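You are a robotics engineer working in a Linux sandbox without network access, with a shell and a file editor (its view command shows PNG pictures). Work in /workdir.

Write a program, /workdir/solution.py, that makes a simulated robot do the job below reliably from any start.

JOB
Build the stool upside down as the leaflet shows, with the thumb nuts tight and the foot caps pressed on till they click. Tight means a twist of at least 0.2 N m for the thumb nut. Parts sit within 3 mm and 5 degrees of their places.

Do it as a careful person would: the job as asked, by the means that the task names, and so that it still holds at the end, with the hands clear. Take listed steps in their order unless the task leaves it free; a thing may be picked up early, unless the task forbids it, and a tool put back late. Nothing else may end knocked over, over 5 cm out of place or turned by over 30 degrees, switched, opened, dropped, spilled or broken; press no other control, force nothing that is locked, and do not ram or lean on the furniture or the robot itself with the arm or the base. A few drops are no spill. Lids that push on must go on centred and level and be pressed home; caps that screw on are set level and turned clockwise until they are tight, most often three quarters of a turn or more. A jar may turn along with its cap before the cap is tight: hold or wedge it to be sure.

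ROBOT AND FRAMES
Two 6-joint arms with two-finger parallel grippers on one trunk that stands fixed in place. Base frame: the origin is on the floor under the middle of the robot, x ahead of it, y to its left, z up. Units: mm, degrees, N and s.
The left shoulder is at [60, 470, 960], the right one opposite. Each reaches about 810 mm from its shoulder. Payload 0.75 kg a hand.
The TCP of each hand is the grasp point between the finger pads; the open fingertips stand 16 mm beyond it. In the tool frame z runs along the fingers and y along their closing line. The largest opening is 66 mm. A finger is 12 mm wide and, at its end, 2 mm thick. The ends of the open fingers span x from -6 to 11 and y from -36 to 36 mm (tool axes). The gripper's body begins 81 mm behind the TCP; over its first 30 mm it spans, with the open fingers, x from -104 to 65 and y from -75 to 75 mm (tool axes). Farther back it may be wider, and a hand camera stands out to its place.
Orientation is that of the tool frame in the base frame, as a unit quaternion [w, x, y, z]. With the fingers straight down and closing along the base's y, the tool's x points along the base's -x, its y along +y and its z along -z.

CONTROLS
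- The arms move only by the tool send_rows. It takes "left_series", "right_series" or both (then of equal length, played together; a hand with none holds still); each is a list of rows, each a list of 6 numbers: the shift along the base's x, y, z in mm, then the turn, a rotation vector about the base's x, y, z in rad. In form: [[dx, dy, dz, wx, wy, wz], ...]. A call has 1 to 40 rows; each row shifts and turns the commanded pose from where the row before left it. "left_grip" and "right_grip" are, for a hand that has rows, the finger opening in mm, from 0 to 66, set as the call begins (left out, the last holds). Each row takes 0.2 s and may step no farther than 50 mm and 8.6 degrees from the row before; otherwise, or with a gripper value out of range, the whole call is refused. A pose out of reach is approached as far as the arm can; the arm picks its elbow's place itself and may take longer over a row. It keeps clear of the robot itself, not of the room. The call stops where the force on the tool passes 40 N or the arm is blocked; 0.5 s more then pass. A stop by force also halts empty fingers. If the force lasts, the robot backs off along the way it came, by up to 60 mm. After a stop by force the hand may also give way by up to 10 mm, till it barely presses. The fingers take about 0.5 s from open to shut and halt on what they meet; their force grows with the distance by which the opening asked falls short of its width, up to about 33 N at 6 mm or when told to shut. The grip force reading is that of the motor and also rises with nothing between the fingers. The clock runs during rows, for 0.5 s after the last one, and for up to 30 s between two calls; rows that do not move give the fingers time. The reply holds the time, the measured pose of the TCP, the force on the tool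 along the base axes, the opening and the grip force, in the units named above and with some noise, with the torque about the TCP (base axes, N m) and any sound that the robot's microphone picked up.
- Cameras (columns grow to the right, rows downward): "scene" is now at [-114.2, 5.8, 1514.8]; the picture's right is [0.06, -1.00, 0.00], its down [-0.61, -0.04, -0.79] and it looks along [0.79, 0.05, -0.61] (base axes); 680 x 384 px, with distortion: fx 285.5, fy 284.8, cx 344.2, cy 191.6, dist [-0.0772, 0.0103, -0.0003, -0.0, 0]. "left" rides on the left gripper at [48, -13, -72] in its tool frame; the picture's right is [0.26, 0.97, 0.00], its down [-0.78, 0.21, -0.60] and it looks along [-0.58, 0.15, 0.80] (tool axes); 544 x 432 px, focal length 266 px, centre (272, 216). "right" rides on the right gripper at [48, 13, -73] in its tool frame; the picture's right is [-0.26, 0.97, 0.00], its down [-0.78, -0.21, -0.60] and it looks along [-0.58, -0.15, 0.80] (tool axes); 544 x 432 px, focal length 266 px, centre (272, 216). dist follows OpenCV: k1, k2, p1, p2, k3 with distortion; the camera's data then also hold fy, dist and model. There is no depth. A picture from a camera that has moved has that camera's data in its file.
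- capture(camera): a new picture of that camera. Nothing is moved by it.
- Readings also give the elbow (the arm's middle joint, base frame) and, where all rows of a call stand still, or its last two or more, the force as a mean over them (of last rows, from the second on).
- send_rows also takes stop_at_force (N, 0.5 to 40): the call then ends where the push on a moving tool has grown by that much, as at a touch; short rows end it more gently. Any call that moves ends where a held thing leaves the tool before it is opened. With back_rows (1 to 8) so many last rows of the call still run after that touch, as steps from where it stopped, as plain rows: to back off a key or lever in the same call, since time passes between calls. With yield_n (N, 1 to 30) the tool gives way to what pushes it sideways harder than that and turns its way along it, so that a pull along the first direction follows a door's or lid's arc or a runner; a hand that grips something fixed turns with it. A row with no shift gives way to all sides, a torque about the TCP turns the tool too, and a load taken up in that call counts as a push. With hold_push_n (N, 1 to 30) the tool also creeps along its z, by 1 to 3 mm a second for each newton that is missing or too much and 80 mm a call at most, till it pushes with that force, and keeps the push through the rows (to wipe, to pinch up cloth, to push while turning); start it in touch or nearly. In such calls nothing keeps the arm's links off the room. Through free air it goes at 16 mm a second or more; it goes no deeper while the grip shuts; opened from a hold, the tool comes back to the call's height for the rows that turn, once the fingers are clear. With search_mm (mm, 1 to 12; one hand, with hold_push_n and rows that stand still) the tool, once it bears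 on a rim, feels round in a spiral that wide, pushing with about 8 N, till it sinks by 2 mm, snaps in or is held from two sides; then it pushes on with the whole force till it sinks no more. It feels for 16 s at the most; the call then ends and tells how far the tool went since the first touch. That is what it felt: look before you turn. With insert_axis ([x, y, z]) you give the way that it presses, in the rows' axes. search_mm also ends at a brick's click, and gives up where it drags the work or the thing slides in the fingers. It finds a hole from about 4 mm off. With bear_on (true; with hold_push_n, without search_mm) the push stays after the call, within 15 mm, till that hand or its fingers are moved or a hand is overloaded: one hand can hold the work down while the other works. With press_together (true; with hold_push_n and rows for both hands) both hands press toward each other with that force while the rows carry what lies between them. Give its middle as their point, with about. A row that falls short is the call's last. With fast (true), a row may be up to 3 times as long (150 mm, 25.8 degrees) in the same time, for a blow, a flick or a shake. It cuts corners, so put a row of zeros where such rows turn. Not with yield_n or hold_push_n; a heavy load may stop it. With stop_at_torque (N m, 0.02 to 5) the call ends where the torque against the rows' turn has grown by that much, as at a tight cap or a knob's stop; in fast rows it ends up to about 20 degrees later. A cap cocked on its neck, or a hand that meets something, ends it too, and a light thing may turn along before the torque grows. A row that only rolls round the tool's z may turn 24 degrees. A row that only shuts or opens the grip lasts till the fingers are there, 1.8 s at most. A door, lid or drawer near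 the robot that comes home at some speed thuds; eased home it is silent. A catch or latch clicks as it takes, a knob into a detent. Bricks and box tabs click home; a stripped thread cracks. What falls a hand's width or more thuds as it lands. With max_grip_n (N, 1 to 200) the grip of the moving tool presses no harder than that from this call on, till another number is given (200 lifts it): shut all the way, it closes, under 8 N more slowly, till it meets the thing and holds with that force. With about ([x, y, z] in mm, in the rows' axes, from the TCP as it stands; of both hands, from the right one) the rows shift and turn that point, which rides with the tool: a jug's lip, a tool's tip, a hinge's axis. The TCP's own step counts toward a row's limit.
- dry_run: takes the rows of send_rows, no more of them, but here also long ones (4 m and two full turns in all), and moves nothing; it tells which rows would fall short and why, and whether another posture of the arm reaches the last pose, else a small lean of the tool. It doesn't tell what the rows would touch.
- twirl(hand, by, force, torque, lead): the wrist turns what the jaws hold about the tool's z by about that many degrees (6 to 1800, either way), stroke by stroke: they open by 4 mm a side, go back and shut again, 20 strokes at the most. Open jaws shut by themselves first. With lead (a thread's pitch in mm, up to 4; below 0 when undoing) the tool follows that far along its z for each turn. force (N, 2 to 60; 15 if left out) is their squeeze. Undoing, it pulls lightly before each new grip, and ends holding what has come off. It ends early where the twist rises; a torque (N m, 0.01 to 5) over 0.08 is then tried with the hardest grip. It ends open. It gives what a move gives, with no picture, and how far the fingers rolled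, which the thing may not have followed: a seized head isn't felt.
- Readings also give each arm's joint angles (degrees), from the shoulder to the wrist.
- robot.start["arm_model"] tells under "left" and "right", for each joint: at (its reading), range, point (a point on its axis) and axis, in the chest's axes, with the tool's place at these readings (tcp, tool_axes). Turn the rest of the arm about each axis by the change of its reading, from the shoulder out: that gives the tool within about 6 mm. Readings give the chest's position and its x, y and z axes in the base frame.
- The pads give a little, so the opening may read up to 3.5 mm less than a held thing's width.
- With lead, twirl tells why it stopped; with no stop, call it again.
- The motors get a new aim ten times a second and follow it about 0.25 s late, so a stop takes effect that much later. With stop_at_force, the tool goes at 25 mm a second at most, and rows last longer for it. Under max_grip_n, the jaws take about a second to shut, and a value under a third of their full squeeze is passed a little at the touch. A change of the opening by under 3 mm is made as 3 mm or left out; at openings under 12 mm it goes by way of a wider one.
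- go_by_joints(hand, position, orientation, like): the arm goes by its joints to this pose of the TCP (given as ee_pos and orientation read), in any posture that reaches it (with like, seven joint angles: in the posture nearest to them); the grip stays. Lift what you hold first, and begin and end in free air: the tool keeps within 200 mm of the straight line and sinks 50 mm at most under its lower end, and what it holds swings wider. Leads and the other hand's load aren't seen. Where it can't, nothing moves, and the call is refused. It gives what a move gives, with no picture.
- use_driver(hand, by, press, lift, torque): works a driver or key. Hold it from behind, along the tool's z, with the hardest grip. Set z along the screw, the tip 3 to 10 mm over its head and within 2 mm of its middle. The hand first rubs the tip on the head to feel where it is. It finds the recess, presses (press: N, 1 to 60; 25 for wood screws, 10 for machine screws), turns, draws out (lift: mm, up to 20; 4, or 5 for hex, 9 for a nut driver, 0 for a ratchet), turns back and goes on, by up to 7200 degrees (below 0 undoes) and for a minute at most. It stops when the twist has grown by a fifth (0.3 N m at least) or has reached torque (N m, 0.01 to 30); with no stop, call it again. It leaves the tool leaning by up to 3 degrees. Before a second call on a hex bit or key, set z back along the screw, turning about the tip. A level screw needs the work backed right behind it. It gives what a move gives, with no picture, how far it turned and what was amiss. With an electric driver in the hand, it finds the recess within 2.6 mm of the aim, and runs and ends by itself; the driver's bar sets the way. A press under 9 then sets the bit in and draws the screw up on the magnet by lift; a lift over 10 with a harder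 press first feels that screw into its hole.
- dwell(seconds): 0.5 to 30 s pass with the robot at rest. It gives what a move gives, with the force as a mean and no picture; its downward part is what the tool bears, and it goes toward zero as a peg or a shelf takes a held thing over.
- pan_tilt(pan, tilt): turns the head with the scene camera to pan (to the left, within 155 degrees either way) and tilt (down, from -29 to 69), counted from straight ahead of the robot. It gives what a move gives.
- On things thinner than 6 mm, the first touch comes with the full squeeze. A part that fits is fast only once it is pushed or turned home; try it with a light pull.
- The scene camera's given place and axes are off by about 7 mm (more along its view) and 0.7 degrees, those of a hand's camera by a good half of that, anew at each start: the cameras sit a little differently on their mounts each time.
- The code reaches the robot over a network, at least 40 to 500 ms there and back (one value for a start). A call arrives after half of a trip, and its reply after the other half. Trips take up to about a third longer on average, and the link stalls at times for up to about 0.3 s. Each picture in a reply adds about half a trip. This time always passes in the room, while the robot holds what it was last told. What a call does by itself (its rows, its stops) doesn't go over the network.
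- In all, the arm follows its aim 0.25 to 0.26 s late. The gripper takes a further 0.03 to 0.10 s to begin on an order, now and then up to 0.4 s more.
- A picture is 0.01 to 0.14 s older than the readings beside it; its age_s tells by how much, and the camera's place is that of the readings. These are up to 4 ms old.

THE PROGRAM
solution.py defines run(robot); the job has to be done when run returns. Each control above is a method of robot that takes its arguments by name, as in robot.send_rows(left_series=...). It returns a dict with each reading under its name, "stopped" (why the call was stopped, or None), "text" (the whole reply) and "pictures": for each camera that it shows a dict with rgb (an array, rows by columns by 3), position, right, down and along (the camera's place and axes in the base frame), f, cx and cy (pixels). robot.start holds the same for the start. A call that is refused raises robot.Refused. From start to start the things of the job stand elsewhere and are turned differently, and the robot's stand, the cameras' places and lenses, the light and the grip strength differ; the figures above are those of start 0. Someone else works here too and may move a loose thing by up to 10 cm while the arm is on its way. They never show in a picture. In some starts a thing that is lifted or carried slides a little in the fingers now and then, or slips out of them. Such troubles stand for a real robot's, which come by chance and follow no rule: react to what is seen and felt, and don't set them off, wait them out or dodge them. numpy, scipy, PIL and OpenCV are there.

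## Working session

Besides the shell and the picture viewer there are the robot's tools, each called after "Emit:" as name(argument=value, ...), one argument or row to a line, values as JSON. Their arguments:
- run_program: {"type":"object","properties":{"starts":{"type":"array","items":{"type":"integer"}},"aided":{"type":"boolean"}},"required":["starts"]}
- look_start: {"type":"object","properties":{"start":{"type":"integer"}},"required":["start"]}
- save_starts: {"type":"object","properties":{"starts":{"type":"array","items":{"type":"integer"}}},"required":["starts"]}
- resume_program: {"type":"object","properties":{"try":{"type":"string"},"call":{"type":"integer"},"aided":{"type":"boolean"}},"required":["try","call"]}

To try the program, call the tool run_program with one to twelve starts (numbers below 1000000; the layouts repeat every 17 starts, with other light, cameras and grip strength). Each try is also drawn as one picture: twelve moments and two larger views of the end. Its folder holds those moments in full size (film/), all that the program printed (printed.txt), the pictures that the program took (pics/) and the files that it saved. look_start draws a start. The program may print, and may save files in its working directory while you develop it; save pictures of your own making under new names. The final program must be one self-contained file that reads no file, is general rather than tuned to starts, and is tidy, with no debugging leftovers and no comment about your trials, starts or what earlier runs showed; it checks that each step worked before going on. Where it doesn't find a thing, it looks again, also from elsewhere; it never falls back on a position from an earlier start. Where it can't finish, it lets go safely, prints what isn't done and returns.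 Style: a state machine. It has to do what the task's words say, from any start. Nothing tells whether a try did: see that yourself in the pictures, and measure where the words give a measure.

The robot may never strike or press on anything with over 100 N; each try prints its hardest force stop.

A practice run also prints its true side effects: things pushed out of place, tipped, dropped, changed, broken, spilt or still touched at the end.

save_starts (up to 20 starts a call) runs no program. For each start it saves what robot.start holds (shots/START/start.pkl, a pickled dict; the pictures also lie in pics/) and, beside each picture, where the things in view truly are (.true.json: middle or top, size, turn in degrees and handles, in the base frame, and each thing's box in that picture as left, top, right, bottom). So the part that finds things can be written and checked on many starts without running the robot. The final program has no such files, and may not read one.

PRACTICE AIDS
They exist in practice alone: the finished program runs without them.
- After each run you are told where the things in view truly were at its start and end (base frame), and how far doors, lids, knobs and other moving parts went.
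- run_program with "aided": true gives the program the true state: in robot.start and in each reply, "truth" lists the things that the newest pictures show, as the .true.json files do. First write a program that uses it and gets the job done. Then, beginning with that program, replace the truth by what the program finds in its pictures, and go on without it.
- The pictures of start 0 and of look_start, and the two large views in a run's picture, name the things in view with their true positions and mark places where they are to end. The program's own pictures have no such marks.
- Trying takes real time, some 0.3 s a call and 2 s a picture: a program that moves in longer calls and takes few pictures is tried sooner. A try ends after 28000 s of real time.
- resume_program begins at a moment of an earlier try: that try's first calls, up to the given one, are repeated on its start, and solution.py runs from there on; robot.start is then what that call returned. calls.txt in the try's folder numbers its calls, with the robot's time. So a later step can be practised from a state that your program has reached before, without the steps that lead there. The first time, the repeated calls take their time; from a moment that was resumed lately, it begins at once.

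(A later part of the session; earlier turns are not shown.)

```bash
cd /workdir; cat src/l_job.py
```

```text
# ---------------------------------------------------------------- the job

SURVEY_VIEWS = [(290, 130, 1020, -15, 0), (420, 240, 1000, -30, 10), (430, 470, 1000, 15, 0), (290, 440, 1020, -15, 0)]
HOLD, AXIS = Pose(None, GRIP), Pose(None, GRIP * (0.5, 0, 1))
TIGHT, NUT_TRAVEL = 0.26, 6.0
SEATED = spread((0.5, 0.5, 0.1), 0.03, 0.3)
MOST_UPSETS, MOST_MOVES, MOST_SEARCHES, MOST_PULLS, MOST_STROKES = 30, 80, 20, 14, 45
DITHER = np.array([(0, 0, 0), (0, 0, 0), (1, 0, 0), (-0.5, 0.9, 0), (-0.5, -0.9, 0)])


class State(enum.Enum):
    SURVEY, CHOOSE, SEARCH, RECOVER, DRAW_SEAT, PICK, SET_DOWN, FIT, CHECK, TIGHTEN, PRESS, REGROUP, DONE, GIVE_UP = range(14)


class Slot:
    """A place on the stool that wants a part."""

    def __init__(self, kind, x, y, z, yaw=0.0):
        self.kind, self.pose = kind, Pose.flat(x, y, z, yaw)
        self.thing, self.fast, self.turned = None, kind not in (NUT, CAP), 0.0

    def holds(self, thing, seat):
        """Whether the thing sits here as it should; a nut or a cap may still have some way to go."""
        off = (seat.place * self.pose).inv * thing.place
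        aside, most_lean = (4.5, 7) if self.kind is CAP else (2.6, {WASHER: 6, NUT: 7}.get(self.kind, 2))
        return (thing.kind is self.kind and np.linalg.norm(off.t[:2]) < aside and off.lean < most_lean
                and -2.5 < off.t[2] < {NUT: NUT_TRAVEL + 2, CAP: 12}.get(self.kind, 1.8)
                and (not self.kind.period or abs(wrap(off.yaw, self.kind.period)) < (8 if self.kind is CAP else 2.5)))

    def seated(self, pose):
        """The pose of a part that is seen at this pose and lies flat here; a leg has no play."""
        return self.pose if self.kind is LEG else Pose.flat(*pose.t[:2], self.pose.t[2], pose.yaw)


def stool_slots(grain):
    """The leaflet's steps in their order. The straps run along the wood's grain."""
    strap, washer, nut = np.cumsum([SEAT_TOP + PLATE_TOP, STRAP_TOP, WASHER_TOP])
    return [*(Slot(LEG, *corner * POST_AT, SEAT_TOP, 90 * k) for k, corner in enumerate(CORNERS)),
            *(Slot(STRAP, 0, at, strap) if grain > 0 else Slot(STRAP, at, 0, strap, 90) for at in (-STUD_AT, STUD_AT)),
            *(Slot(WASHER, *corner * STUD_AT, washer) for corner in CORNERS),
            *(Slot(NUT, *corner * STUD_AT, nut) for corner in CORNERS),
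            *(Slot(CAP, *corner * POST_AT, SEAT_TOP + POST_TOP - CAP_DEPTH) for corner in CORNERS)]


class Joint:
    """A held part and its place on the seat or on a leg, both measured at the mouth of the part's hole."""

    def __init__(self, move, world):
        self.thing, self.mouth = move.thing, Pose(None, PLATE_HOLE * (move.thing.kind is LEG))
        self.base, self.local = world.seat, move.slot.pose * Pose(about(2, move.turn))
        if move.thing.kind is CAP:
            self.base = min(world.of(LEG), key=lambda leg: np.linalg.norm((leg.place.t - move.goal.t)[:2]))
            self.local = Pose.flat(0, 0, POST_TOP - CAP_DEPTH, 90 * round((move.goal.yaw - self.base.place.yaw) / 90))
            world.belief.loosen(self.base, spread((0.3, 0.3, 0.1), 0.03))

    @property
    def place(self):
        return self.base.place * self.local

    @property
    def frame(self):
        return self.thing.pose * self.mouth

    @property
    def miss(self):
        return (self.thing.place * self.mouth).t - self.goal(0).t

    @property
    def lean(self):
        return (self.place.inv * self.thing.place).lean

    def goal(self, height):
        return (self.place * self.mouth).shifted(height * Z)

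    def tool(self, height):
        return self.goal(height) * self.frame.inv


def clearance(thing, level):
    return thing.place(thing.kind.hull)[:, 2].min() - level


class Job:
    """The state machine: each state does one thing, checks it and names the next state."""

    def __init__(self, robot):
        self.cell = Cell(robot)
        self.world, self.belief, self.arms = self.cell.world, self.cell.belief, self.cell.arms
        self.planner = self.move = self.slot = None
        self.slots, self.waived = [], {RACK}
        self.upsets = self.moves = self.searches = self.pulls = self.fumbles = 0
        self.state = State.SURVEY

    def run(self):
        while self.state not in (State.DONE, State.GIVE_UP):
            save_state(self, self.state.name)  #DBG
            try:
                self.state = getattr(self, self.state.name.lower())()
            except (Upset, self.cell.robot.Refused) as upset:
                dbg("UPSET", self.state.name, repr(upset))  #DBG
                self.upsets += 1
                if self.move:
                    self.move.thing.troubles += not isinstance(upset, NoWay)
                    self.planner.shun(self.move, self.state is State.PICK)
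                self.state = State.REGROUP if self.upsets < MOST_UPSETS + 5 else State.GIVE_UP
        self.finish()

    # states

    def survey(self):
        cell = self.cell
        for arm in self.arms:
            arm.find_mount(Picture(cell.robot.start["pictures"][arm.name]))
            cell.aim_anew(arm, arm.q + (0, -2, 0, 0, 2, 0))
        for arm in self.arms:
            cell.park(arm)
        cell.overlook()
        for arm, (x, y, z, yaw, tilt) in itertools.product(self.arms, SURVEY_VIEWS):
            cell.travel(arm, Pose(about(2, yaw * arm.side) @ about(1, -tilt) @ DOWN, (x, y * arm.side, z)))
            cell.look(arm, 620)
        if self.world.seat is None:
            raise Upset("the seat is not in sight")
        self.planner, self.slots = Planner(self.world, self.arms, cell.robot.start), stool_slots(self.world.grain)
        return State.CHOOSE

    def choose(self):
        world, self.move, self.fumbles = self.world, None, 0
        for slot, thing in itertools.product(self.slots, world.things):
            if slot.thing is None and thing.loose and slot.holds(thing, world.seat):
                slot.thing, thing.loose = thing, False
                if slot.fast:
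                    self.belief.hand_over(thing, world.seat, slot.seated(world.seat.place.inv * thing.place), SEATED)
        if self.moves > MOST_MOVES or self.upsets > MOST_UPSETS or self.searches > MOST_SEARCHES:
            return State.GIVE_UP
        for thing in world.things:
            if thing.loose and thing is not world.seat and thing.troubles > 1:
                world.lose(thing)
        if world.fallen:
            return State.RECOVER
        for thing in world.things:
            if thing.loose and (thing.tipped if thing.kind.small else thing.kind is LEG and thing.place.lean > 40):
                self.move = self.planner.righting(thing) if thing.kind.small else self.planner.raising(thing)
                return State.PICK
        self.slot = next((slot for slot in self.slots if slot.thing and not slot.fast), None)
        if self.slot:
            return State.TIGHTEN if self.slot.kind is NUT else State.PRESS
        kind = next((slot.kind for slot in self.slots if slot.thing is None), None)
        if kind is None:
            return State.DONE
        things, slots = [t for t in world.of(kind) if t.loose], [s for s in self.slots if s.kind is kind and s.thing is None]
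        astray = [t for t in things if world.astray(t)]
        if not things or not astray and set(world.short_of()) - self.waived:
            return State.SEARCH
        if self.pulls < MOST_PULLS and not any(slot.thing for slot in self.slots) and self.planner.reach(np.zeros(3)) > WORK_REACH:
            return State.DRAW_SEAT
        for thing in self.planner.shut_in(slots) if kind is LEG and not astray else ():
            self.move = self.planner.to_spot(thing, keep_out=lambda p, room: self.planner.swept_gap(p[None], np.zeros(3)) < room + 70)
            if self.move.cost < WORST_COST / 2:
                return State.PICK
        self.move = self.planner.next_move(astray or things, slots)
        return State.PICK

    def search(self):
        """Looks for what is wanting from the head, then more closely wherever there is a hint of it."""
        world, eyes = self.world, []
        self.searches += 1
        for point in world.hints(self._overlook()):
            if set(world.short_of()) - {RACK}:
                self._look_at(point, eyes)
        for kind in world.short_of():
            if kind in HANDLING and (kind not in self.waived or not any(t.loose for t in world.of(kind))):
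                world.miss(kind)
        return State.CHOOSE

    def recover(self):
        """Finds a part that has fallen: near its last place, in the head's picture, then all over the table.
        If it is nowhere to be seen, the work goes on till it is needed."""
        world, thing, tried, eyes = self.world, self.world.fallen[0], [], []
        kind, near = thing.kind, thing.place.t
        for point in [near, None, *self._sweep(near, 130)] if kind.small else [None, near, *self._sweep(near, 260)]:
            if len(world.of(kind)) >= STOCK[kind]:
                break
            picture = self._overlook() if point is None else self._look_at(point, eyes, distance=240 if kind.small else 380, sought=thing)
            traces = sorted(world.traces(picture, kind), key=lambda p: np.linalg.norm(p - near)) if picture else []
            dbg("  traces", *traces)  #DBG
            for trace in traces[:5]:
                if all(np.linalg.norm(trace - other) > 20 for other in tried):
                    tried.append(trace)
                    if self._examine(thing, trace):
                        return State.CHOOSE
        world.fallen.remove(thing)
        if len(world.of(kind)) < STOCK[kind]:
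            if kind in self.waived:
                return State.GIVE_UP
            self.waived.add(kind)
        return State.CHOOSE

    def draw_seat(self):
        """Draws the seat nearer by a stud, a little at a time and by the stud that keeps it from turning."""
        cell, seat, planner = self.cell, self.world.seat, self.planner
        shift, in_the_way = planner.seat_shift()
        if in_the_way and planner.reach(np.zeros(3)) < WORK_REACH + 8:
            shift, in_the_way = np.zeros(3), []
        in_the_way = [t for t in self.world.of(LEG) if self.world.astray(t)] + in_the_way
        dbg("  seat at", seat.place.t, "%.1f" % seat.place.yaw, "reach %.0f" % planner.reach(np.zeros(3)), "shift", shift, [t.kind.name for t in in_the_way])  #DBG
        if in_the_way:
            self.move = planner.to_spot(in_the_way[0], keep_out=lambda p, room: planner.swept_gap(p[None], 1.2 * shift) < room + 25)
            return State.PICK
        if not shift.any():
            self.pulls = MOST_PULLS
            return State.CHOOSE
        self.pulls += 1
        levers = STUDS @ seat.place.r.T
        turned = wrap(seat.place.yaw, 90)
        leading = np.argsort(-levers @ shift)[:2]
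        stud = STUDS[min(leading, key=lambda k: np.cross(levers[k], shift)[2] * turned)]
        self.move = planner.pinch(stud)
        arm, handling = self.move.arm, HANDLING[SEAT]
        self._close_in(self.move)
        if abs(arm.width - handling.width) > 2.5:
            raise Upset("missed the stud")
        before, way, length = arm.place, unit(shift), min(np.linalg.norm(shift), 22 + 5 * abs(turned), 42)
        cell.line(arm, before.shifted(way * (1.25 * length + 5)), 6, free=False)
        for _ in range(2):
            short = length - (arm.place(GRIP) - before(GRIP)) @ way
            if short > 4:
                cell.nudge(arm, way * min(short, 12), free=False)
        cell.aim_anew(arm)
        moved = (arm.place(GRIP) - before(GRIP)) * (1, 1, 0)
        spin = np.cross(seat.place.r @ stud, moved)[2] / 22000
        seat.pose = seat.pose.nudged(np.r_[moved - np.cross(spin * Z, seat.place.r @ stud), 0, 0, spin])
        self.belief.loosen(seat, spread((2, 2, 0), 0, 3), seat.pose(stud))
        self._withdraw(arm, handling)
        cell.look(arm)
        return State.CHOOSE

    def pick(self):
        cell, move = self.cell, self.move
        if move.cost > WORST_COST:
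            return State.GIVE_UP
        arm, thing, handling = move.arm, move.thing, HANDLING[move.thing.kind]
        dbg("PICK", thing.kind.name, thing.place.t, arm.name, "cost %.1f" % move.cost, "tilt %.0f" % (180 - move.grasp.lean), "to", move.goal.t, "slot" if move.slot else "spot")  #DBG
        self.moves += 1
        self._close_in(move)
        if abs(arm.width - handling.width) > (8 if thing.kind is LEG and (move.slides or move.tips) else 2.5):
            self.belief.loosen(thing, spread((3, 3, 0.5), 0, 5))
            raise Upset("missed the " + thing.kind.name)
        pose = arm.place.inv * thing.place
        if thing.kind is CAP:
            pose = pose * Pose(about(2, wrap(heading(pose.r[1]), 90)))
        pose = pose.shifted(-Y * pose(move.grasp(GRIP) * (thing.kind is LEG, thing.kind is LEG, 1))[1])
        self.belief.hand_over(thing, arm, pose, spread((1, 0.3, 1), 1.5), GRIP)
        thing.loose, arm.held = False, thing
        arm.load, arm.load_at = handling.weight, pose(handling.centre)
        if move.slides:
            cell.slide(arm, move.goal)
        elif move.tips and thing.kind is LEG:
            self._raise_leg(move)
        else:
            lifted = thing.place.levelled(thing.kind.middle * (1, 1, 0)) if thing.tipped and not move.tips else thing.place
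            cell.line(arm, lifted.shifted((handling.entry + 22) * Z) * pose.inv, 10)
            self._look_at_held(arm)
        return State.FIT if move.slot else State.SET_DOWN

    def set_down(self):
        cell, move = self.cell, self.move
        arm, thing = move.arm, move.thing
        level = move.goal(thing.kind.hull)[:, 2].min()
        if not move.slides and (move.tips or np.linalg.norm((thing.place.t - move.goal.t)[:2]) > 4):
            cell.travel(arm, move.goal.shifted(28 * Z) * (move.grasp if move.tips else thing.pose.inv))
        cell.look(arm)
        goal = thing.place.shifted(-clearance(thing, level) * Z) if move.tips else Pose.flat(*thing.place.t[:2], level, thing.place.yaw)
        with contextlib.suppress(Upset):
            if clearance(thing, level) > 8:
                cell.line(arm, goal.shifted(6 * Z) * thing.pose.inv, 8)
            if clearance(thing, level) > 1.5:
                cell.lower(arm, thing.pose, goal, 2.5 * (thing.kind is not LEG))
        held = abs(arm.width - HANDLING[thing.kind].width) < 4
        self._let_go(arm)
        self.world.lay(thing, Pose.flat(*thing.place.t[:2], level, thing.place.yaw), spread((3, 3, 0.2), 0.1, 3))
        thing.loose = True
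        self._withdraw(arm, HANDLING[thing.kind])
        if move.tips or not held:
            self.world.lose(thing)
        cell.look(arm)
        return State.CHOOSE

    def fit(self):
        """Brings the held part over its stud or post, and tries till it goes on."""
        cell, move, seat = self.cell, self.move, self.world.seat
        arm, thing, entry = move.arm, move.thing, HANDLING[move.thing.kind].entry
        joint = Joint(move, self.world)
        self.belief.loosen(seat, spread((0.7, 0.7, 0), 0, 0.2))
< truncated lines 296-356 >
...     if stroke % 4 == 0 or stalls or misses:
                self.belief.loosen(nut, spread((0.1, 0.1, 0.7), 0.2))
                cell.look(arm, 250)
            miss = goal(middle.r).t - (arm.place * AXIS).t
            if stroke == 0 or misses or np.any(abs(miss @ arm.place.r) > (2.2, 2.8, 1.8)):
                cell.settle(arm, AXIS, goal(arm.place.r), spread(1.2, 3), 3)
                cell.aim_anew(arm)
            turned, stalled = self._roll(arm, span, 0, stop_at_torque=TIGHT)
            dbg("STROKE", stroke, "turned %.0f twist %.2f width %.1f" % (turned, stalled, arm.width), "height %.1f" % height(), "miss", miss @ arm.place.r)  #DBG
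            misses = misses + 1 if abs(arm.width - handling.width) > 3.5 else 0
            if misses > 2:
                slot.thing, slot.turned = None, 0.0
                self.world.lose(nut)
                raise Upset("lost hold of the nut")
            if misses:
                continue
            nut.pose = nut.pose.shifted(-np.clip(height(), 0, turned / 360) * Z)
            slot.turned += turned
            stalls = stalls + 1 if stalled else 0
            slot.fast = stalls > 2 and slot.turned > 330 * NUT_TRAVEL or stalls > 4 and height() < 2 or slot.turned > 700 * NUT_TRAVEL
            if slot.fast or stalls > 6:
                break
        if not slot.fast:
            raise Upset("the nut does not come tight")
        cell.aim_anew(arm)
        self._withdraw(arm, handling)
        return State.CHOOSE

    def press(self):
        """Presses a cap that has not clicked from above, with the shut fingers."""
        cell, slot, seat = self.cell, self.slot, self.world.seat
        cap, tips = slot.thing, Pose(None, GRIP + 2.3 * Z)
        self.move = self.planner.pinch(seat.place.inv(cap.place((0, 0, CAP_TOP + 12))))
        arm = self.move.arm

        def goal(height):
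            return Pose(seat.place.r @ self.move.grasp.r, cap.place((0, 0, CAP_TOP)) + height * Z)

        cell.travel(arm, goal(40) * tips.inv, 0)
        cell.look(arm)
        cell.line(arm, goal(8) * tips.inv, 10)
        cell.look(arm)
        cell.settle(arm, tips, goal(5), spread(1.5, 3, 10))
        cell.lower(arm, tips, goal(0), 2.5)
        clicked = self._press_home(arm, tips.t)
        cell.aim_anew(arm)
        self._rise(arm, 45)
        self.belief.loosen(cap, spread((0.3, 0.3, 3), 2))
        cell.look(arm)
        slot.fast = clicked or (seat.place.inv * cap.place).t[2] < slot.pose.t[2] + 1
        if not slot.fast:
            raise Upset("the cap does not click")
        return State.CHOOSE

    def regroup(self):
        """After an upset: puts down what is held, or takes the empty hand out of the way."""
        cell = self.cell
        for arm in self.arms:
            thing = arm.held
            if thing and abs(arm.width - HANDLING[thing.kind].width) < 7:
                self.fumbles += 1
                cell.look(arm)
                if self.fumbles > 2:
                    self._leave_below(arm)
                    return State.CHOOSE
                self.move = self.planner.put_away(arm)
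                low = clearance(thing, self.world.table.place.t[2]) < STUD_TOP + 5
                if low and np.linalg.norm((self.move.goal.t - thing.place.t)[:2]) > 4:
                    self._rise(arm, HANDLING[thing.kind].entry + 10)
                return State.SET_DOWN
            if thing:
                self.world.lose(thing)
                arm.held, arm.load = None, 0.0
            if not arm.parked:
                cell.aim_anew(arm)
                cell.grip(arm, max(arm.width + 12, 32) if arm.width < 30 else arm.width)
                self._rise(arm, 45)
                cell.look(arm)
        return State.CHOOSE if self.planner else State.SURVEY

    def finish(self):
        for arm in self.arms:
            with contextlib.suppress(Upset, self.cell.robot.Refused):
                if arm.held:
                    self._leave_below(arm)
                self.cell.park(arm)
        undone = [slot.kind.name for slot in self.slots if not (slot.thing and slot.fast)] if self.slots else ["everything"]
        print("The stool is built." if not undone else "Not done: " + ", ".join(undone) + ".")

    # parts of states

    def _rise(self, arm, height):
        for shift in (height * Z, -height * arm.place.r[:, 2]):
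            with contextlib.suppress(Upset):
                return self.cell.line(arm, arm.place.shifted(shift), 10, free=False)

    def _leave_below(self, arm):
        """Lowers what the arm holds till it rests on something, and lets go."""
        thing = arm.held
        with contextlib.suppress(Upset):
            for _ in range(3):
                self.cell.lower(arm, thing.pose, thing.place.shifted(-clearance(thing, self.world.table.place.t[2]) * Z), 1.5)
        self._let_go(arm)
        self.world.lose(thing)
        self._withdraw(arm, HANDLING[thing.kind])

    def _sweep(self, near, step):
        """Points all over the table, the nearest to this one first."""
        points = grid(range(290, 900, step), range(-650, 651, step), [TABLE_Z])
        points = sorted(points[self.world.inside_table(points) > 0], key=lambda p: np.linalg.norm(p - near))
        return [np.r_[p[:2], self.world.level(p) + 8] for p in points]

    def _overlook(self):
        for arm in self.arms:
            self.cell.park(arm)
        return self.cell.overlook()

    def _look_at(self, point, eyes, **options):
        """Takes a hand's camera to look at a point, away from where eyes have been. Returns the picture, if there is a way."""
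        view = self.planner.view(point, eyes, **options)
        eyes.append(view.goal(view.arm.camera.pose.t))
        with contextlib.suppress(NoWay):
            if view.cost < 25:
                self.cell.travel(view.arm, view.goal, 66)
                self.cell.look(view.arm, 480)
                return self.cell.picture
        return None

    def _examine(self, thing, point):
        """Looks at what may be a fallen part from three sides. Tells whether it is."""
        pictures, eyes = [], []
        while len(pictures) < 3 and len(eyes) < 2 + 2 * bool(pictures):
            thing.pose = Pose(None, point)
            picture = self._look_at(point, eyes, distance=170 if thing.kind.small else 330, aslant=True, sought=thing)
            traces = self.world.traces(picture, thing.kind) if picture else []
            traces = [p for p in traces if np.linalg.norm(p - point) < 24 + thing.kind.radius]
            if traces:
                point = point + (min(traces, key=lambda p: np.linalg.norm(p - point)) - point) / (1 + len(pictures))
                pictures.append(picture)
        save_views(self, thing, pictures, point)  #DBG
        return len(pictures) > 1 and self.world.find_fallen(pictures, thing, point)

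    def _make_sure_of_stool(self, arm):
        """Looks for the stool from the head if the hand's last picture did not show it where it is thought to be."""
        if self.world.stool_support(self.cell.support) < 0.42:
            self.belief.loosen(self.world.seat, spread((6, 6, 0), 0, 2))
            self.cell.overlook()
            if self.world.stool_support(self.cell.look(arm)) < 0.42:
                raise Upset("the stool is not where it was")

    def _close_in(self, move):
        """Brings the open fingers round the thing, looking on the way, and shuts them."""
        cell, arm, thing, kind, handling = self.cell, move.arm, move.thing, move.thing.kind, HANDLING[move.thing.kind]
        planned, flat = thing.place, kind in (WASHER, STRAP) and self.world.lies_flat(thing)
        grasp, frame = move.grasp, HOLD
        if flat:
            frame = Pose(None, GRIP + (np.clip(-12 * grasp.r[2, 0], -3.5, 3.5), 0, 2.3))
            grasp = Pose(grasp.r, grasp(GRIP) * (1, 1, 0)) * frame.inv

        def tool(back):
            r = turn(thing.place.minus(planned)[5] * Z) @ planned.r @ grasp.r
            return Pose(r, thing.place(grasp(frame.t))) * Pose(None, -frame.t - back * Z)

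        cell.travel(arm, tool(handling.standoff), handling.opening)
        self.belief.loosen(thing, spread((1.5, 1.5, 0.1), 0, 1.5 if kind.period else 0))
        for back in (0.4 * handling.standoff, 4 if flat else 0):
            support = cell.look(arm).get(thing, 0)
            off = thing.place.minus(planned)
            if thing not in self.world.things or thing.kind is not kind or np.linalg.norm(off[:3]) > 14 or abs(off[5]) > 0.25:
                self.move = None
                raise Upset("the %s is not where it was" % kind.name)
            if support < kind.least_support:
                self.belief.loosen(thing, spread((4, 4, 0.5), 0, 5))
                raise Upset("the %s is not seen clearly" % kind.name)
            cell.line(arm, tool(back), 12)
        cell.look(arm)
        across = 0.7 if kind is WASHER else 1.0
        cell.settle(arm, frame, tool(3 if flat else 0) * frame, spread((across, across, 1.5 if flat else across), 1.5, 1 if kind.period else 5))
        if flat:
            cell.lower(arm, frame, tool(0) * frame, 2.0)
        relief = -arm.pent_up((arm.place * frame).t)[2] - 3 if flat else 4 * arm.bears
        if relief > 1.5:
            cell.nudge(arm, relief * Z, free=False)
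        cell.grip(arm, 0)
        dbg("  gripped", kind.name, arm.width, arm.squeeze, D((arm.place * frame).minus(tool(0) * frame)))  #DBG

    def _raise_leg(self, move):
        """Lifts a toppled leg by its post till it hangs, and chooses where to stand it."""
        arm, leg = move.arm, move.thing
        held_at = move.grasp(GRIP)
        self.cell.line(arm, arm.place.shifted(move.goal(held_at) - arm.place(GRIP)), 10, free=False)
        hanging = move.goal.shifted(arm.place(GRIP) - move.goal(held_at))
        self.belief.hand_over(leg, arm, arm.place.inv * hanging, spread((2, 0.3, 2), 5), GRIP)
        arm.load_at = leg.pose(HANDLING[LEG].centre)
        self.cell.aim_anew(arm)
        self.cell.look(arm)
        self.move = self.planner.put_away(arm)
        self.move.tips = True

    def _hover(self, joint):
        """Lines the held part up just over its stud or post."""
        arm, kind, entry = self.move.arm, joint.thing.kind, HANDLING[joint.thing.kind].entry
        self._look_at_held(arm)
        self._make_sure_of_stool(arm)
        self.cell.line(arm, joint.tool(entry + 7), 8)
        self._look_at_held(arm)
        tolerance = spread((2, 2, 3), 2 if kind in (WASHER, NUT) else 0.8, 0.6 if kind.period else 9)
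        self.cell.settle(arm, joint.frame, joint.goal(entry + 6), tolerance, 3)
        if self._look_at_held(arm) < kind.least_support:
            raise Upset("the %s is not seen clearly in the hand" % kind.name)

    def _put_on(self, joint, aside):
        """Feels the part onto its stud or post and takes it down. Tells whether it got there."""
        cell, arm, kind, handling = self.cell, self.move.arm, joint.thing.kind, HANDLING[joint.thing.kind]
        entered = cell.feel_in(arm, joint.frame, joint.goal(handling.entry - 0.5).shifted(aside), 2.0 if kind is NUT else 2.8)
        cell.heard = ""
        if kind is CAP or kind is NUT and not entered:
            entered = cell.search_in(arm, 20 if kind is CAP else 6)
        if cell.heard_click():
            self.move.slot.fast = True
            return True
        if not entered:
            return False
        self._look_at_held(arm)
        dbg("  entered", joint.miss, "%.1f" % joint.lean)  #DBG
        if joint.miss[2] > handling.entry - 1.5 or np.linalg.norm(joint.miss[:2]) > 3.5:
            return False
        if kind is CAP:
            self.move.slot.fast = joint.miss[2] < 10 and self._press_home(arm, joint.thing.pose((0, 0, CAP_TOP / 2)))
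            return joint.miss[2] < 10
        rest, press = {LEG: (0, 4), STRAP: (0, 2.5), WASHER: (3.5, 0), NUT: (NUT_TRAVEL - 1.5, 2.5)}[kind]
        with contextlib.suppress(Upset):
            cell.lower(arm, joint.frame, joint.goal(rest), press)
            if kind.small and joint.miss[2] > rest + 3 and not arm.bears:
                cell.aim_anew(arm)
                cell.lower(arm, joint.frame, joint.goal(rest), press)
        if kind.small:
            dbg("  down", joint.miss, "%.1f" % joint.lean)  #DBG
            return joint.miss[2] < 7.5 if kind is WASHER else self._start_thread(arm)
        self._look_at_held(arm)
        dbg("  down", joint.miss, "%.1f" % joint.lean)  #DBG
        return joint.miss[2] < 4.5 and joint.lean < 4

    def _start_thread(self, arm):
        """Turns the nut a little and pulls at it lightly. Tells whether the thread holds it."""
        self._roll(arm, FIRST_TURN, 0)
        self.cell.aim_anew(arm)
        before = arm.place(GRIP)
        self.cell.line(arm, arm.place.shifted(11 * Z), 6, free=False)
        dbg("  pulled", arm.place(GRIP) - before, arm.force)  #DBG
        return arm.place(GRIP)[2] - before[2] < 4.5

    def _look_at_held(self, arm):
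        """Makes sure that the thing is still well held. Returns its support in the picture."""
        thing, handling = arm.held, HANDLING[arm.held.kind]
        if abs(arm.width - handling.width) > 4:
            raise Upset("dropped the " + thing.kind.name)
        support = self.cell.look(arm).get(thing, 1.0)
        slip = self.move.grasp * thing.pose
        if np.linalg.norm(slip.inv(self.move.grasp(GRIP)) - self.move.grasp(GRIP)) > handling.most_slip or slip.lean > 14:
            raise Upset("the %s has slipped in the fingers" % thing.kind.name)
        return support

    def _let_go(self, arm):
        thing, arm.held, arm.load = arm.held, None, 0.0
        self.cell.aim_anew(arm)
        self.cell.grip(arm, HANDLING[thing.kind].opening)

    def _withdraw(self, arm, handling):
        if arm.width < handling.opening - 3:
            self.cell.grip(arm, handling.opening)
        self.cell.line(arm, arm.place * Pose(None, -handling.standoff * Z), 14)

    def _press_home(self, arm, point):
        """Presses ever harder till the cap clicks. Tells whether it did."""
        self.cell.heard = ""
        for force in (12, 18, 24, 30):
            self.cell.push(arm, point, force)
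            dbg("  pushed", force, arm.force, arm.place(point), self.cell.heard)  #DBG
            if self.cell.heard_click():
                return True
        return False

    def _roll(self, arm, angle, grip, **options):
        """Sets the fingers, then rolls the hand. Returns how far it rolled, and whether the twist stopped it."""
        axis, count, before = Links(arm.shoulder, arm.aim).tool.r[:, 2], int(abs(angle) / 22) + 1, arm.q[5]
        arm.aim = arm.aim + (0, 0, 0, 0, 0, angle)
        reply = self.cell.play(arm, [[0.0] * 6] * 3 + [[0, 0, 0, *(axis * math.radians(angle / count)).tolist()]] * count, grip, **options)
        return arm.q[5] - before, "torque" in (reply["stopped"] or "")


def run(robot):
    robot = Tap(robot)  #DBG
    if RESUME: return resume(robot)  #DBG
    Job(robot).run()
```

```bash
cd /workdir; sed -n 292,360p src/l_job.py
```

```text
        cell, move, seat = self.cell, self.move, self.world.seat
        arm, thing, entry = move.arm, move.thing, HANDLING[move.thing.kind].entry
        joint = Joint(move, self.world)
        self.belief.loosen(seat, spread((0.7, 0.7, 0), 0, 0.2))
        above = joint.tool(entry + 26)
        if arm.pinned(arm.joints_for(above, None)):
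            above = above.shifted(8 * unit((arm.shoulder - above.t) * (1, 1, 0)))
        cell.travel(arm, above)
        for aside in DITHER:
            self._hover(joint)
            if self._put_on(joint, aside):
                break
            cell.aim_anew(arm)
            cell.line(arm, arm.place.shifted((entry + 12 - joint.miss[2]) * Z), 8, free=False)
        else:
            raise Upset("the %s does not go on" % thing.kind.name)
        self._let_go(arm)
        self.belief.hand_over(thing, seat, seat.place.inv * joint.place.shifted(NUT_TRAVEL * Z * (thing.kind is NUT)),
                              spread((0.8, 0.8, 2.5), 1.5))
        self._withdraw(arm, HANDLING[thing.kind])
        return State.CHECK

    def check(self):
        move, seat = self.move, self.world.seat
        thing, eyes = move.thing, [move.arm.camera.place.t]
        if thing.kind is NUT or thing.kind is CAP and move.slot.fast:
            move.slot.thing = thing
            self.belief.loosen(thing, SEATED, kept=0.0)
            self.cell.look(move.arm)
            return State.CHOOSE
        support, least = self.cell.look(move.arm).get(thing, 0), 0.55 if thing.kind is WASHER else 0.35
        dbg("CHECK", thing.kind.name, "%.2f" % support, D(thing.place.minus(move.goal)))  #DBG
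        while (support < least + 0.1 or not move.slot.holds(thing, seat)) and len(eyes) < 3:
            self.belief.loosen(thing, spread((1, 1, 3), 2))
            if self._look_at(thing.place(thing.kind.middle * (1, 1, 0)), eyes):
                support = self.cell.support.get(thing, 0)
            dbg("CHECK again", thing.kind.name, "%.2f" % support, D(thing.place.minus(move.goal)))  #DBG
        thing.loose = True
        if support >= least and move.slot.holds(thing, seat):
            return State.CHOOSE
        if support < least or thing.kind.small:
            self.world.lose(thing)
        raise Upset("the %s does not sit right" % thing.kind.name)

    def tighten(self):
        """Turns the nut clockwise, stroke by stroke, till it is down and bears the twist."""
        cell, slot, seat = self.cell, self.slot, self.world.seat
        nut, handling = slot.thing, HANDLING[NUT]
        arm, middle, angle = self.planner.strokes(nut)

        def height():
            return (seat.place.inv * nut.place).t[2] - slot.pose.t[2]

        def goal(r, back=0):
            return Pose(r, (seat.place * slot.pose)((0, 0, np.clip(height(), 0, NUT_TRAVEL) + 10)) - back * r[:, 2])

        cell.travel(arm, goal(middle.r, 45) * AXIS.inv, handling.opening)
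        cell.look(arm)
        self._make_sure_of_stool(arm)
        cell.line(arm, goal(middle.r) * AXIS.inv, 10)
        half_way, stalls, misses = arm.aim[5], 0, 0
        for stroke in range(MOST_STROKES):
            span = min(angle, 1150 / max(180 - middle.lean, 1)) if slot.turned < 400 else angle
            self._roll(arm, half_way - span / 2 - arm.aim[5], handling.opening)
            if stroke % 4 == 0 or stalls or misses:
                self.belief.loosen(nut, spread((0.1, 0.1, 0.7), 0.2))
                cell.look(arm, 250)
            miss = goal(middle.r).t - (arm.place * AXIS).t
            if stroke == 0 or misses or np.any(abs(miss @ arm.place.r) > (2.2, 2.8, 1.8)):
```

```bash
cd /workdir; cat src/h_world.py
```

```text
# ---------------------------------------------------------------- the things on the table

STOCK = {SEAT: 1, RACK: 1, LEG: 4, STRAP: 2, NUT: 4, CAP: 4, WASHER: 4}
WORK_AREA = np.array([215.0, 950, -720, 720])
RESTING, ASKEW = spread((5, 5, 0.15), 0.1, 4), spread((5, 5, 4), 5, 5)


def overlap(area, centre, reach):
    return np.clip(np.repeat(centre[:2], 2) + reach * np.array([-1, 1, -1, 1]), np.repeat(area[::2], 2), np.repeat(area[1::2], 2))


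class World:
    """Keeps track of the things from picture to picture."""

    def __init__(self):
        self.belief = Belief()
        self.table = Thing(Pose(None, (0, 0, TABLE_Z)))
        self.belief.add(self.table, spread((0, 0, 3), 0))
        self.things, self.fallen, self.outline, self.grain = [], [], None, 0.0
        self.last_seen = {}

    @property
    def seat(self):
        return next(iter(self.of(SEAT)), None)

    def of(self, kind):
        return [t for t in self.things if t.kind is kind]

    def short_of(self):
        return [kind for kind, count in STOCK.items() if sum(t.kind is kind for t in self.things + self.fallen) < count]

    def add(self, kind, place, sigmas):
        thing = Thing(place, None, kind)
        self.belief.add(thing, np.zeros(6))
        self.things.append(thing)
        self.lay(thing, place, sigmas)
        return thing

    def lay(self, thing, place, sigmas):
        bearer = self.seat if thing.kind is not SEAT and self.over_seat(place(thing.kind.middle)) else self.table
        self.belief.hand_over(thing, bearer, bearer.place.inv * place, sigmas)

    def forget(self, thing):
        self.last_seen[thing.kind] = thing.place(thing.kind.middle)
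        self.things = [t for t in self.things if t is not thing and t.bearer is not thing]

    def lose(self, thing):
        self.forget(thing)
        self.miss(thing.kind)

    def miss(self, kind):
        """Notes that a thing of this kind lies somewhere about the place where one was last seen, any way up."""
        near = self.last_seen.get(kind, self.seat.place.t)
        self.fallen.append(Thing(Pose(None, (*near[:2], self.level(near) + kind.blot_height)), None, kind))

    def over_seat(self, points):
        return self.seat is not None and abs(self.seat.place.inv(points)[..., :2]).max(-1) < SEAT_HALF

    def inside_table(self, points):
        """How far these points lie within the table's edge."""
        return -np.max(points[..., :2] @ self.outline[:, :2].T + self.outline[:, 2], -1)

    def lies_flat(self, thing):
        """Whether it lies on a surface, not on a peg."""
        return (thing.bearer is not self.table or thing.pose.t[2] < PEG_TOP / 2) and not thing.tipped

    def astray(self, thing):
        """Whether a leg or a strap has come to lie on something where it is in the way."""
        return not thing.kind.small and (thing.tipped or thing.bearer is self.seat or thing.kind is LEG and thing.pose.t[2] > 4)

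    def level(self, point):
        """The height of the table or the seat below this point."""
        return self.table.place.t[2] + SEAT_TOP * self.over_seat(point)

    def ground(self, kind, point):
        """How high above the table a thing of this kind lies at this point."""
        if kind is not SEAT and self.over_seat(point):
            return SEAT_TOP
        if kind is WASHER and any(np.all(abs(t.place.inv(point)[:2]) < (100, 18)) for t in self.of(RACK)):
            return PEG_TOP
        if kind is STRAP and (len(self.of(REST)) < 2 or any(np.linalg.norm((t.place.t - point)[:2]) < 35 for t in self.of(REST))):
            return REST_TOP
        return 0.0

    def in_view(self, picture, thing):
        """The share of the thing that nothing hides."""
        points = thing.place(thing.kind.inside)
        shown = picture.shows(picture.project(points))
        for other in self.things:
            if other is not thing:
                for part in other.shape[:4]:
                    if isinstance(part, Solid):
                        shown &= ~part.hides(other.place.inv(points), other.place.inv(picture.pose.t))
        return shown.mean()

    def study(self, picture, camera, reach):
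        """Learns from a picture where the things within reach are, and which have gone or come. Returns their support."""
        near = [t for t in self.things if t.shape and np.linalg.norm(t.place.t - picture.pose.t) < reach + 150 * (t.kind is SEAT)]
        near = [t for t in near if picture.shows(picture.project(t.place(t.kind.inside)), -40).any()]
        self._take_bearings(picture, camera, near)
        support = self.belief.fit(picture, camera, near, near)
        parts = [t for t in support if t is self.seat or t.bearer is self.seat and not t.loose]
        if len(parts) > 1 and self.stool_support(support) < 0.45 and self._doubt(camera) < 1.0:
            support.update(self._find_stool(picture, camera, parts, near))
        sure = any(s >= t.kind.least_support for t, s in support.items()) or self._doubt(camera) < 1.0
        if sure:
            anew = [t for t in near if t.loose and not t.tipped and self._review(picture, t, support.get(t))]
            anew += self._discover(picture, reach)
            support.update(self.belief.fit(picture, camera, anew, near + anew))
        if support.get(self.seat, 0) > SEAT.least_support and not any(t.bearer is self.seat for t in self.of(LEG)):
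            self.grain += grain(picture, self.seat.place)
        return support

    def find_in_hand(self, picture, arm, play, support):
        """Looks for a held thing where it may have slid or swung in the fingers. Returns its support."""
        thing, grip = arm.held, arm.place * Pose(None, GRIP)
        up = max([*thing.pose.r.T, *-thing.pose.r.T], key=grip.r[2].dot)
        axes = np.array([up, unit(np.cross(Y, up)), Y])

        def moves(tries):
            return grip * Pose(turn(np.radians(tries[:, 2:] @ axes[1:]))) * Pose(None, tries[:, :2] @ axes[:2]) * grip.inv

        swing = 25 if thing.kind in (LEG, STRAP) else 12
        place = hunt(picture, [thing], moves, (-play[0], -play[1], -4, -swing), (2, play[1], 4, swing)) * thing.place
        place, better, _ = fit_alone([picture], thing.kind, place, spread((2, 0.12, 2), 3), (), grip)
        dbg("  in hand", "%.2f -> %.2f" % (support, better), D((arm.place.inv * place).minus(thing.pose)))  #DBG
        if better < max(support + 0.15, 0.53):
            return support
        self.belief.hand_over(thing, arm, arm.place.inv * place, spread((1, 0.3, 1), 1.5), GRIP)
        return self.belief.fit(picture, arm.camera, [thing], [thing]).get(thing, 0.0)

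    def stool_support(self, support):
        return max((s for t, s in support.items() if t is self.seat or t.bearer is self.seat and not t.loose), default=0.0)

    def _find_stool(self, picture, camera, parts, near):
        """Looks for the stool where it may have been dragged to. Returns the support of the things if it is found."""
        seat, before, middle = self.seat, self.seat.pose, Pose(None, self.seat.place.t)
        move = hunt(picture, parts, lambda tries: middle * Pose(about(2, tries[:, 2]), tries * (1, 1, 0)) * middle.inv, (-22, -22, -6), (22, 22, 6))
        seat.pose = self.table.place.inv * move * seat.place
        self.belief.loosen(seat, spread((1.5, 1.5, 0), 0, 0.7))
        support = self.belief.fit(picture, camera, parts, near, 0.52)
        dbg("  stool", D(seat.pose.minus(before)), " ".join("%s %.2f" % (t.kind.name[:4], s) for t, s in support.items()))  #DBG
        if self.stool_support(support) < 0.52:
            seat.pose = before
            return {}
        return {**support, **self.belief.fit(picture, camera, [t for t in near if t not in parts], near)}

    def _doubt(self, camera):
        """By how many degrees the camera may be turned from where it is thought to look."""
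        rates = camera.rates(camera.place.t, len(self.belief.cov))[3:]
        return math.degrees(np.sqrt(np.trace(rates @ self.belief.cov @ rates.T)))

    def _take_bearings(self, picture, camera, things):
        doubt, marks = self._doubt(camera), [t for t in things if t.kind in (SEAT, LEG, STRAP, RACK) and t.loose]
        if doubt > 1.8 and marks:
            found, likely = coarse_turn(picture, marks, min(2.2 * doubt, 14))
            dbg("  bearings", "%.1f" % doubt, np.degrees(found), likely)  #DBG
            if likely:
                self.belief.observe(camera.rates(camera.place.t, len(self.belief.cov))[3:], found, np.radians([1.0] * 3))
                picture.pose = camera.place

    def _review(self, picture, thing, support):
        """Looks for a thing that the picture does not bear out. Tells whether it was found elsewhere."""
        if thing not in self.things or self.in_view(picture, thing) < (0.25 if thing.kind is SEAT else 0.6):
            return False
        others = [t for t in self.things if t is not thing and t.bearer is not thing and t.kind not in (SEAT, RACK, REST)]
        claim(picture, [t for t in others if t.kind.paint == thing.kind.paint or thing.kind.paint == "wood"])
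        suits = likeness(picture, thing.kind, thing.place) / picture.shows(picture.project(thing.place(thing.kind.inside))).mean()
        claim(picture, others)
        support = support or 0.0
        fair = support >= thing.kind.least_support and (suits > 0.3 or thing.kind is SEAT)
        if fair and (support > 0.5 or thing.kind is SEAT):
            return self._sort_again(picture, thing, others)
        area = overlap(WORK_AREA, thing.place.t, 25 if fair else 130)
        for kind, place, sigmas, better in self._sightings(picture, thing.kind, area, others):
            if better > (support + 0.12) * fair and (kind is thing.kind or np.linalg.norm(place.t - thing.place.t) < 12):
                turned_by = wrap(place.yaw - thing.place.yaw, kind.period) if kind.period else 0
                dbg("  found again", thing.kind.name, thing.place.t, "->", kind.name, place.t, "%.0f" % turned_by, support, "%.2f %.2f" % (suits, better))  #DBG
                thing.kind = kind
                self.lay(thing, Pose.flat(*place.t, thing.place.yaw + turned_by), sigmas)
                return True
        if suits < 0.25 and not fair and support < 0.5 and thing.kind is not SEAT and all(t.kind.small for t in self.fallen):
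            dbg("  gone", thing.kind.name, thing.place.t, support, "%.2f" % suits)  #DBG
            self.forget(thing)
        return False

    def _sort_again(self, picture, thing, others):
        """Tells nut from cap anew when this is the clearest view of it yet."""
        clarity = self._clarity(picture, thing.place)
        if thing.kind not in (NUT, CAP) or clarity < 1.1 * thing.clarity or self.in_view(picture, thing) < 1:
            return False
        thing.clarity = clarity
        kind, place, _ = self._nut_or_cap(picture, thing.place, others)
        if kind is thing.kind and (kind is NUT or abs(wrap(place.yaw - thing.place.yaw, 90)) < 8):
            return False
        dbg("  sorted again", thing.kind.name, "->", kind.name, place.t)  #DBG
        thing.kind = kind
        self.lay(thing, place, RESTING)
        return True

    @staticmethod
    def _clarity(picture, place):
        sight = picture.pose.t - place.t
        return picture.f * sight[2] / (sight @ sight)

    @staticmethod
    def _nut_or_cap(picture, place, others):
        screens = [(t.shape, t.place) for t in others if np.linalg.norm(t.place.t - place.t) < 250]
        nut = fit_alone([picture], NUT, place, spread((5, 5, 0), 0), screens)
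        caps = [fit_alone([picture], CAP, Pose.flat(*place.t, place.yaw + yaw), spread((5, 5, 0), 0, 15), screens) for yaw in (0, 30, 60)]
        cap = max(caps, key=lambda fit: fit[2])
        dbg("  nut/cap", place.t, "clar %.2f hole %.2f nut %.2f %.2f cap %.2f %.2f" % (World._clarity(picture, place), hole_depth(picture, nut[0]), *nut[1:], *cap[1:]))  #DBG
        return (NUT, *nut[:2]) if hole_depth(picture, nut[0]) + nut[2] - cap[2] > 0.08 else (CAP, *cap[:2])

    def _sightings(self, picture, kind, area, others):
        """Things of this kind that the picture shows in the area, besides the others: kind, place, spread and support."""
        levels = {0.0, self.ground(kind, np.r_[area[::2], 0]), *(self.ground(kind, t.place.t) for t in self.things)}
        hits = [p for level in levels for p in spot(picture, kind, area, self.table.place.t[2] + level, 0.4 if kind is SEAT else 0.55)[:12]
                if self.ground(kind, p.t) == level and self.inside_table(p(kind.middle)) > 8]
        screens = [(t.shape, t.place) for t in others]
        for place in sorted(hits, key=lambda p: -likeness(picture, kind, p)):
            if likeness(picture, kind, place) < (0.4 if kind is SEAT else 0.55):
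                continue
            sort = kind
            if kind in (NUT, CAP):
                sort, place, support = self._nut_or_cap(picture, place, others)
            else:
                starts = [place * Pose.flat(*kind.middle, yaw) * Pose(None, -kind.middle) for yaw in ((0, 90, 180, 270) if kind is LEG else (0,))]
                place, support, _ = max((fit_alone([picture], kind, p, spread((5, 5, 0), 0, 8), screens) for p in starts), key=lambda fit: fit[2])
            dbg("  sighting", sort.name, place.t, "sup %.2f like %.2f shine %.2f" % (support, likeness(picture, kind, place), shine(picture, kind, place)))  #DBG
            if kind is SEAT or (support > 0.45 and self._shade_suits(picture, kind, place)):
                yield sort, place, ASKEW if kind is not SEAT and self.over_seat(place.t) else RESTING, support

    @staticmethod
    def _shade_suits(picture, kind, place):
        return {"black": shine(picture, kind, place) < -0.15, "steel": shine(picture, kind, place) > -0.2}.get(kind.paint, True)

    def _discover(self, picture, reach):
        """Adds the things that the picture shows and that are still wanting."""
        found, area = [], overlap(WORK_AREA, picture.pose.t, reach)
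        for kind in dict.fromkeys(NUT if kind is CAP else kind for kind in self.short_of()):
            if kind.small and (picture.pose.t[2] > 1300 or self.fallen):
                continue
            others = [t for t in self.things if t.kind not in (SEAT, RACK, REST)]
            claim(picture, others)
            for sort, place, sigmas, support in self._sightings(picture, kind, area, others):
                if np.linalg.norm(place.t - picture.pose.t) > reach or kind is NUT and self._taken(place.t):
                    continue
                thing = self.add(sort, place, sigmas)
                dbg("  new", sort.name, place.t, "%.0f" % place.yaw, "%.2f" % support)  #DBG
                thing.clarity = self._clarity(picture, place)
                if sort is STRAP and len(self.of(REST)) < 2:
                    self.add(REST, place.shifted(-REST_TOP * Z), np.zeros(6))
                found.append(thing)
                others.append(thing)
                claim(picture, others)
                if kind is not NUT and kind not in self.short_of():
                    break
        return found

    def _taken(self, point):
        """Whether one of the larger things on the table stands at this point."""
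        return any(np.all(abs(t.place.inv(point) - t.kind.middle)[:2] < (t.kind.corners.max(0) - t.kind.middle)[:2] + 6)
                   for t in self.things if t.kind in (REST, RACK, STRAP, LEG))

    def hints(self, picture):
        """Where to look for what is wanting: at its last place, at dark spots in the head's picture, at things of which there are too many."""
        short = self.short_of()
        claim(picture, [t for t in self.things if t.kind is not SEAT])
        spots = [p.t for p in spot(picture, NUT, WORK_AREA, TABLE_Z, 0.5) if self.inside_table(p.t) > 8 and not self._taken(p.t)]
        doubted = [t for t in self.things if t.loose and len(self.of(t.kind)) > STOCK.get(t.kind, 9) or t.kind is RACK and WASHER in short]
        last = [self.last_seen[kind] for kind in short if kind.small and kind in self.last_seen]
        return [*last, *spots[:6] * (NUT in short or CAP in short), *(t.place.t for t in sorted(doubted, key=lambda t: t.clarity))]

    def traces(self, picture, kind):
        """Where the picture shows something that may be a fallen part of this kind."""
        claim(picture, self.of(STRAP), 2)
        straps = picture.claimed > 0
        if kind is WASHER and straps.any():
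            straps &= picture.grey < 1.5 * np.median(picture.grey[straps])
        claim(picture, [t for t in self.things if t.kind.paint in (kind.paint, "black", "steel") and t.kind is not STRAP], 2)
        picture.claimed[straps] = 1
        for box in SEAT.boxes[1:]:
            picture.cover(picture.claimed, self.seat.place(grid(*box)))
        floor = picture.on_level(np.indices(picture.size).T, self.table.place.t[2])
        picture.claimed[~table_top(picture) & (self.inside_table(floor) < 25) & kind.small] = 1
        level = self.table.place.t[2] + kind.blot_height
        low, high = blots(picture, kind, level + 3), blots(picture, kind, level + SEAT_TOP + 5)
        points = np.vstack([low[~self.over_seat(low)], high[self.over_seat(high)]])
        return points[self.inside_table(points) > 5]

    def find_fallen(self, pictures, thing, near):
        """Works out from several pictures how a fallen part lies near this point. Tells whether it is there."""
        screens = [(t.shape, t.place) for t in self.things if np.linalg.norm(t.place.t - near) < 200 + thing.kind.radius]
        kind, floor = thing.kind, self.table.place.t[2]
        if kind.small:
            centre = centre_of_blot(pictures, kind, near)
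            on_stud = np.linalg.norm((self.seat.place.inv(centre) - STUDS)[:, :2], axis=1).min() < 6
            kinds = [k for k in STOCK if k.small and k.paint == kind.paint and len(self.of(k)) < STOCK[k]] or [kind]
            options = [(*size_up(pictures, k, centre, screens, room), k) for k in kinds for room in [Room.of(self, thing), None][:1 + on_stud]]
            closeness, support, place, kind = max(options, key=lambda option: option[0])
        else:
            for picture in pictures:
                claim(picture, [t for t in self.things if t.kind.paint == kind.paint], 2)
            closeness, support, place = locate(pictures, kind, near, screens, floor)
            on_stud = False
        dbg("  sized up", kind.name, "%.2f %.2f lean %.0f" % (closeness, support, place.lean), place(kind.middle))  #DBG
        faint = on_stud and kind is NUT
        if support < kind.least_support + (0.05 if faint else 0.14) or closeness < 0.17 * (not faint) or place(kind.hull)[:, 2].min() < floor - 4:
            return False
        for lost in [t for t in self.fallen if t.kind is kind][:1]:
            self.fallen.remove(lost)
        sigmas = spread(1.5, 4 if place.lean > 5 and kind.small else 1, 4)
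        if kind.small and place.lean < 8 and abs(place.t[2] - self.level(place.t)) < 2.4:
            place, sigmas = Pose.flat(*place.t[:2], self.level(place.t), place.yaw), spread((3, 3, 0.5), 1, 4)
        self.add(kind, place, sigmas).clarity = np.inf
        return thing not in self.fallen

    def chart(self, picture):
        """Takes the table's outline and the leaflet's place from a picture of the whole table."""
        self.outline = table_outline(picture)
        for place in spot(picture, LEAFLET, (450, 1000, -500, 500), TABLE_Z, 0.7)[:1]:
            self.add(LEAFLET, place, np.zeros(6))
```

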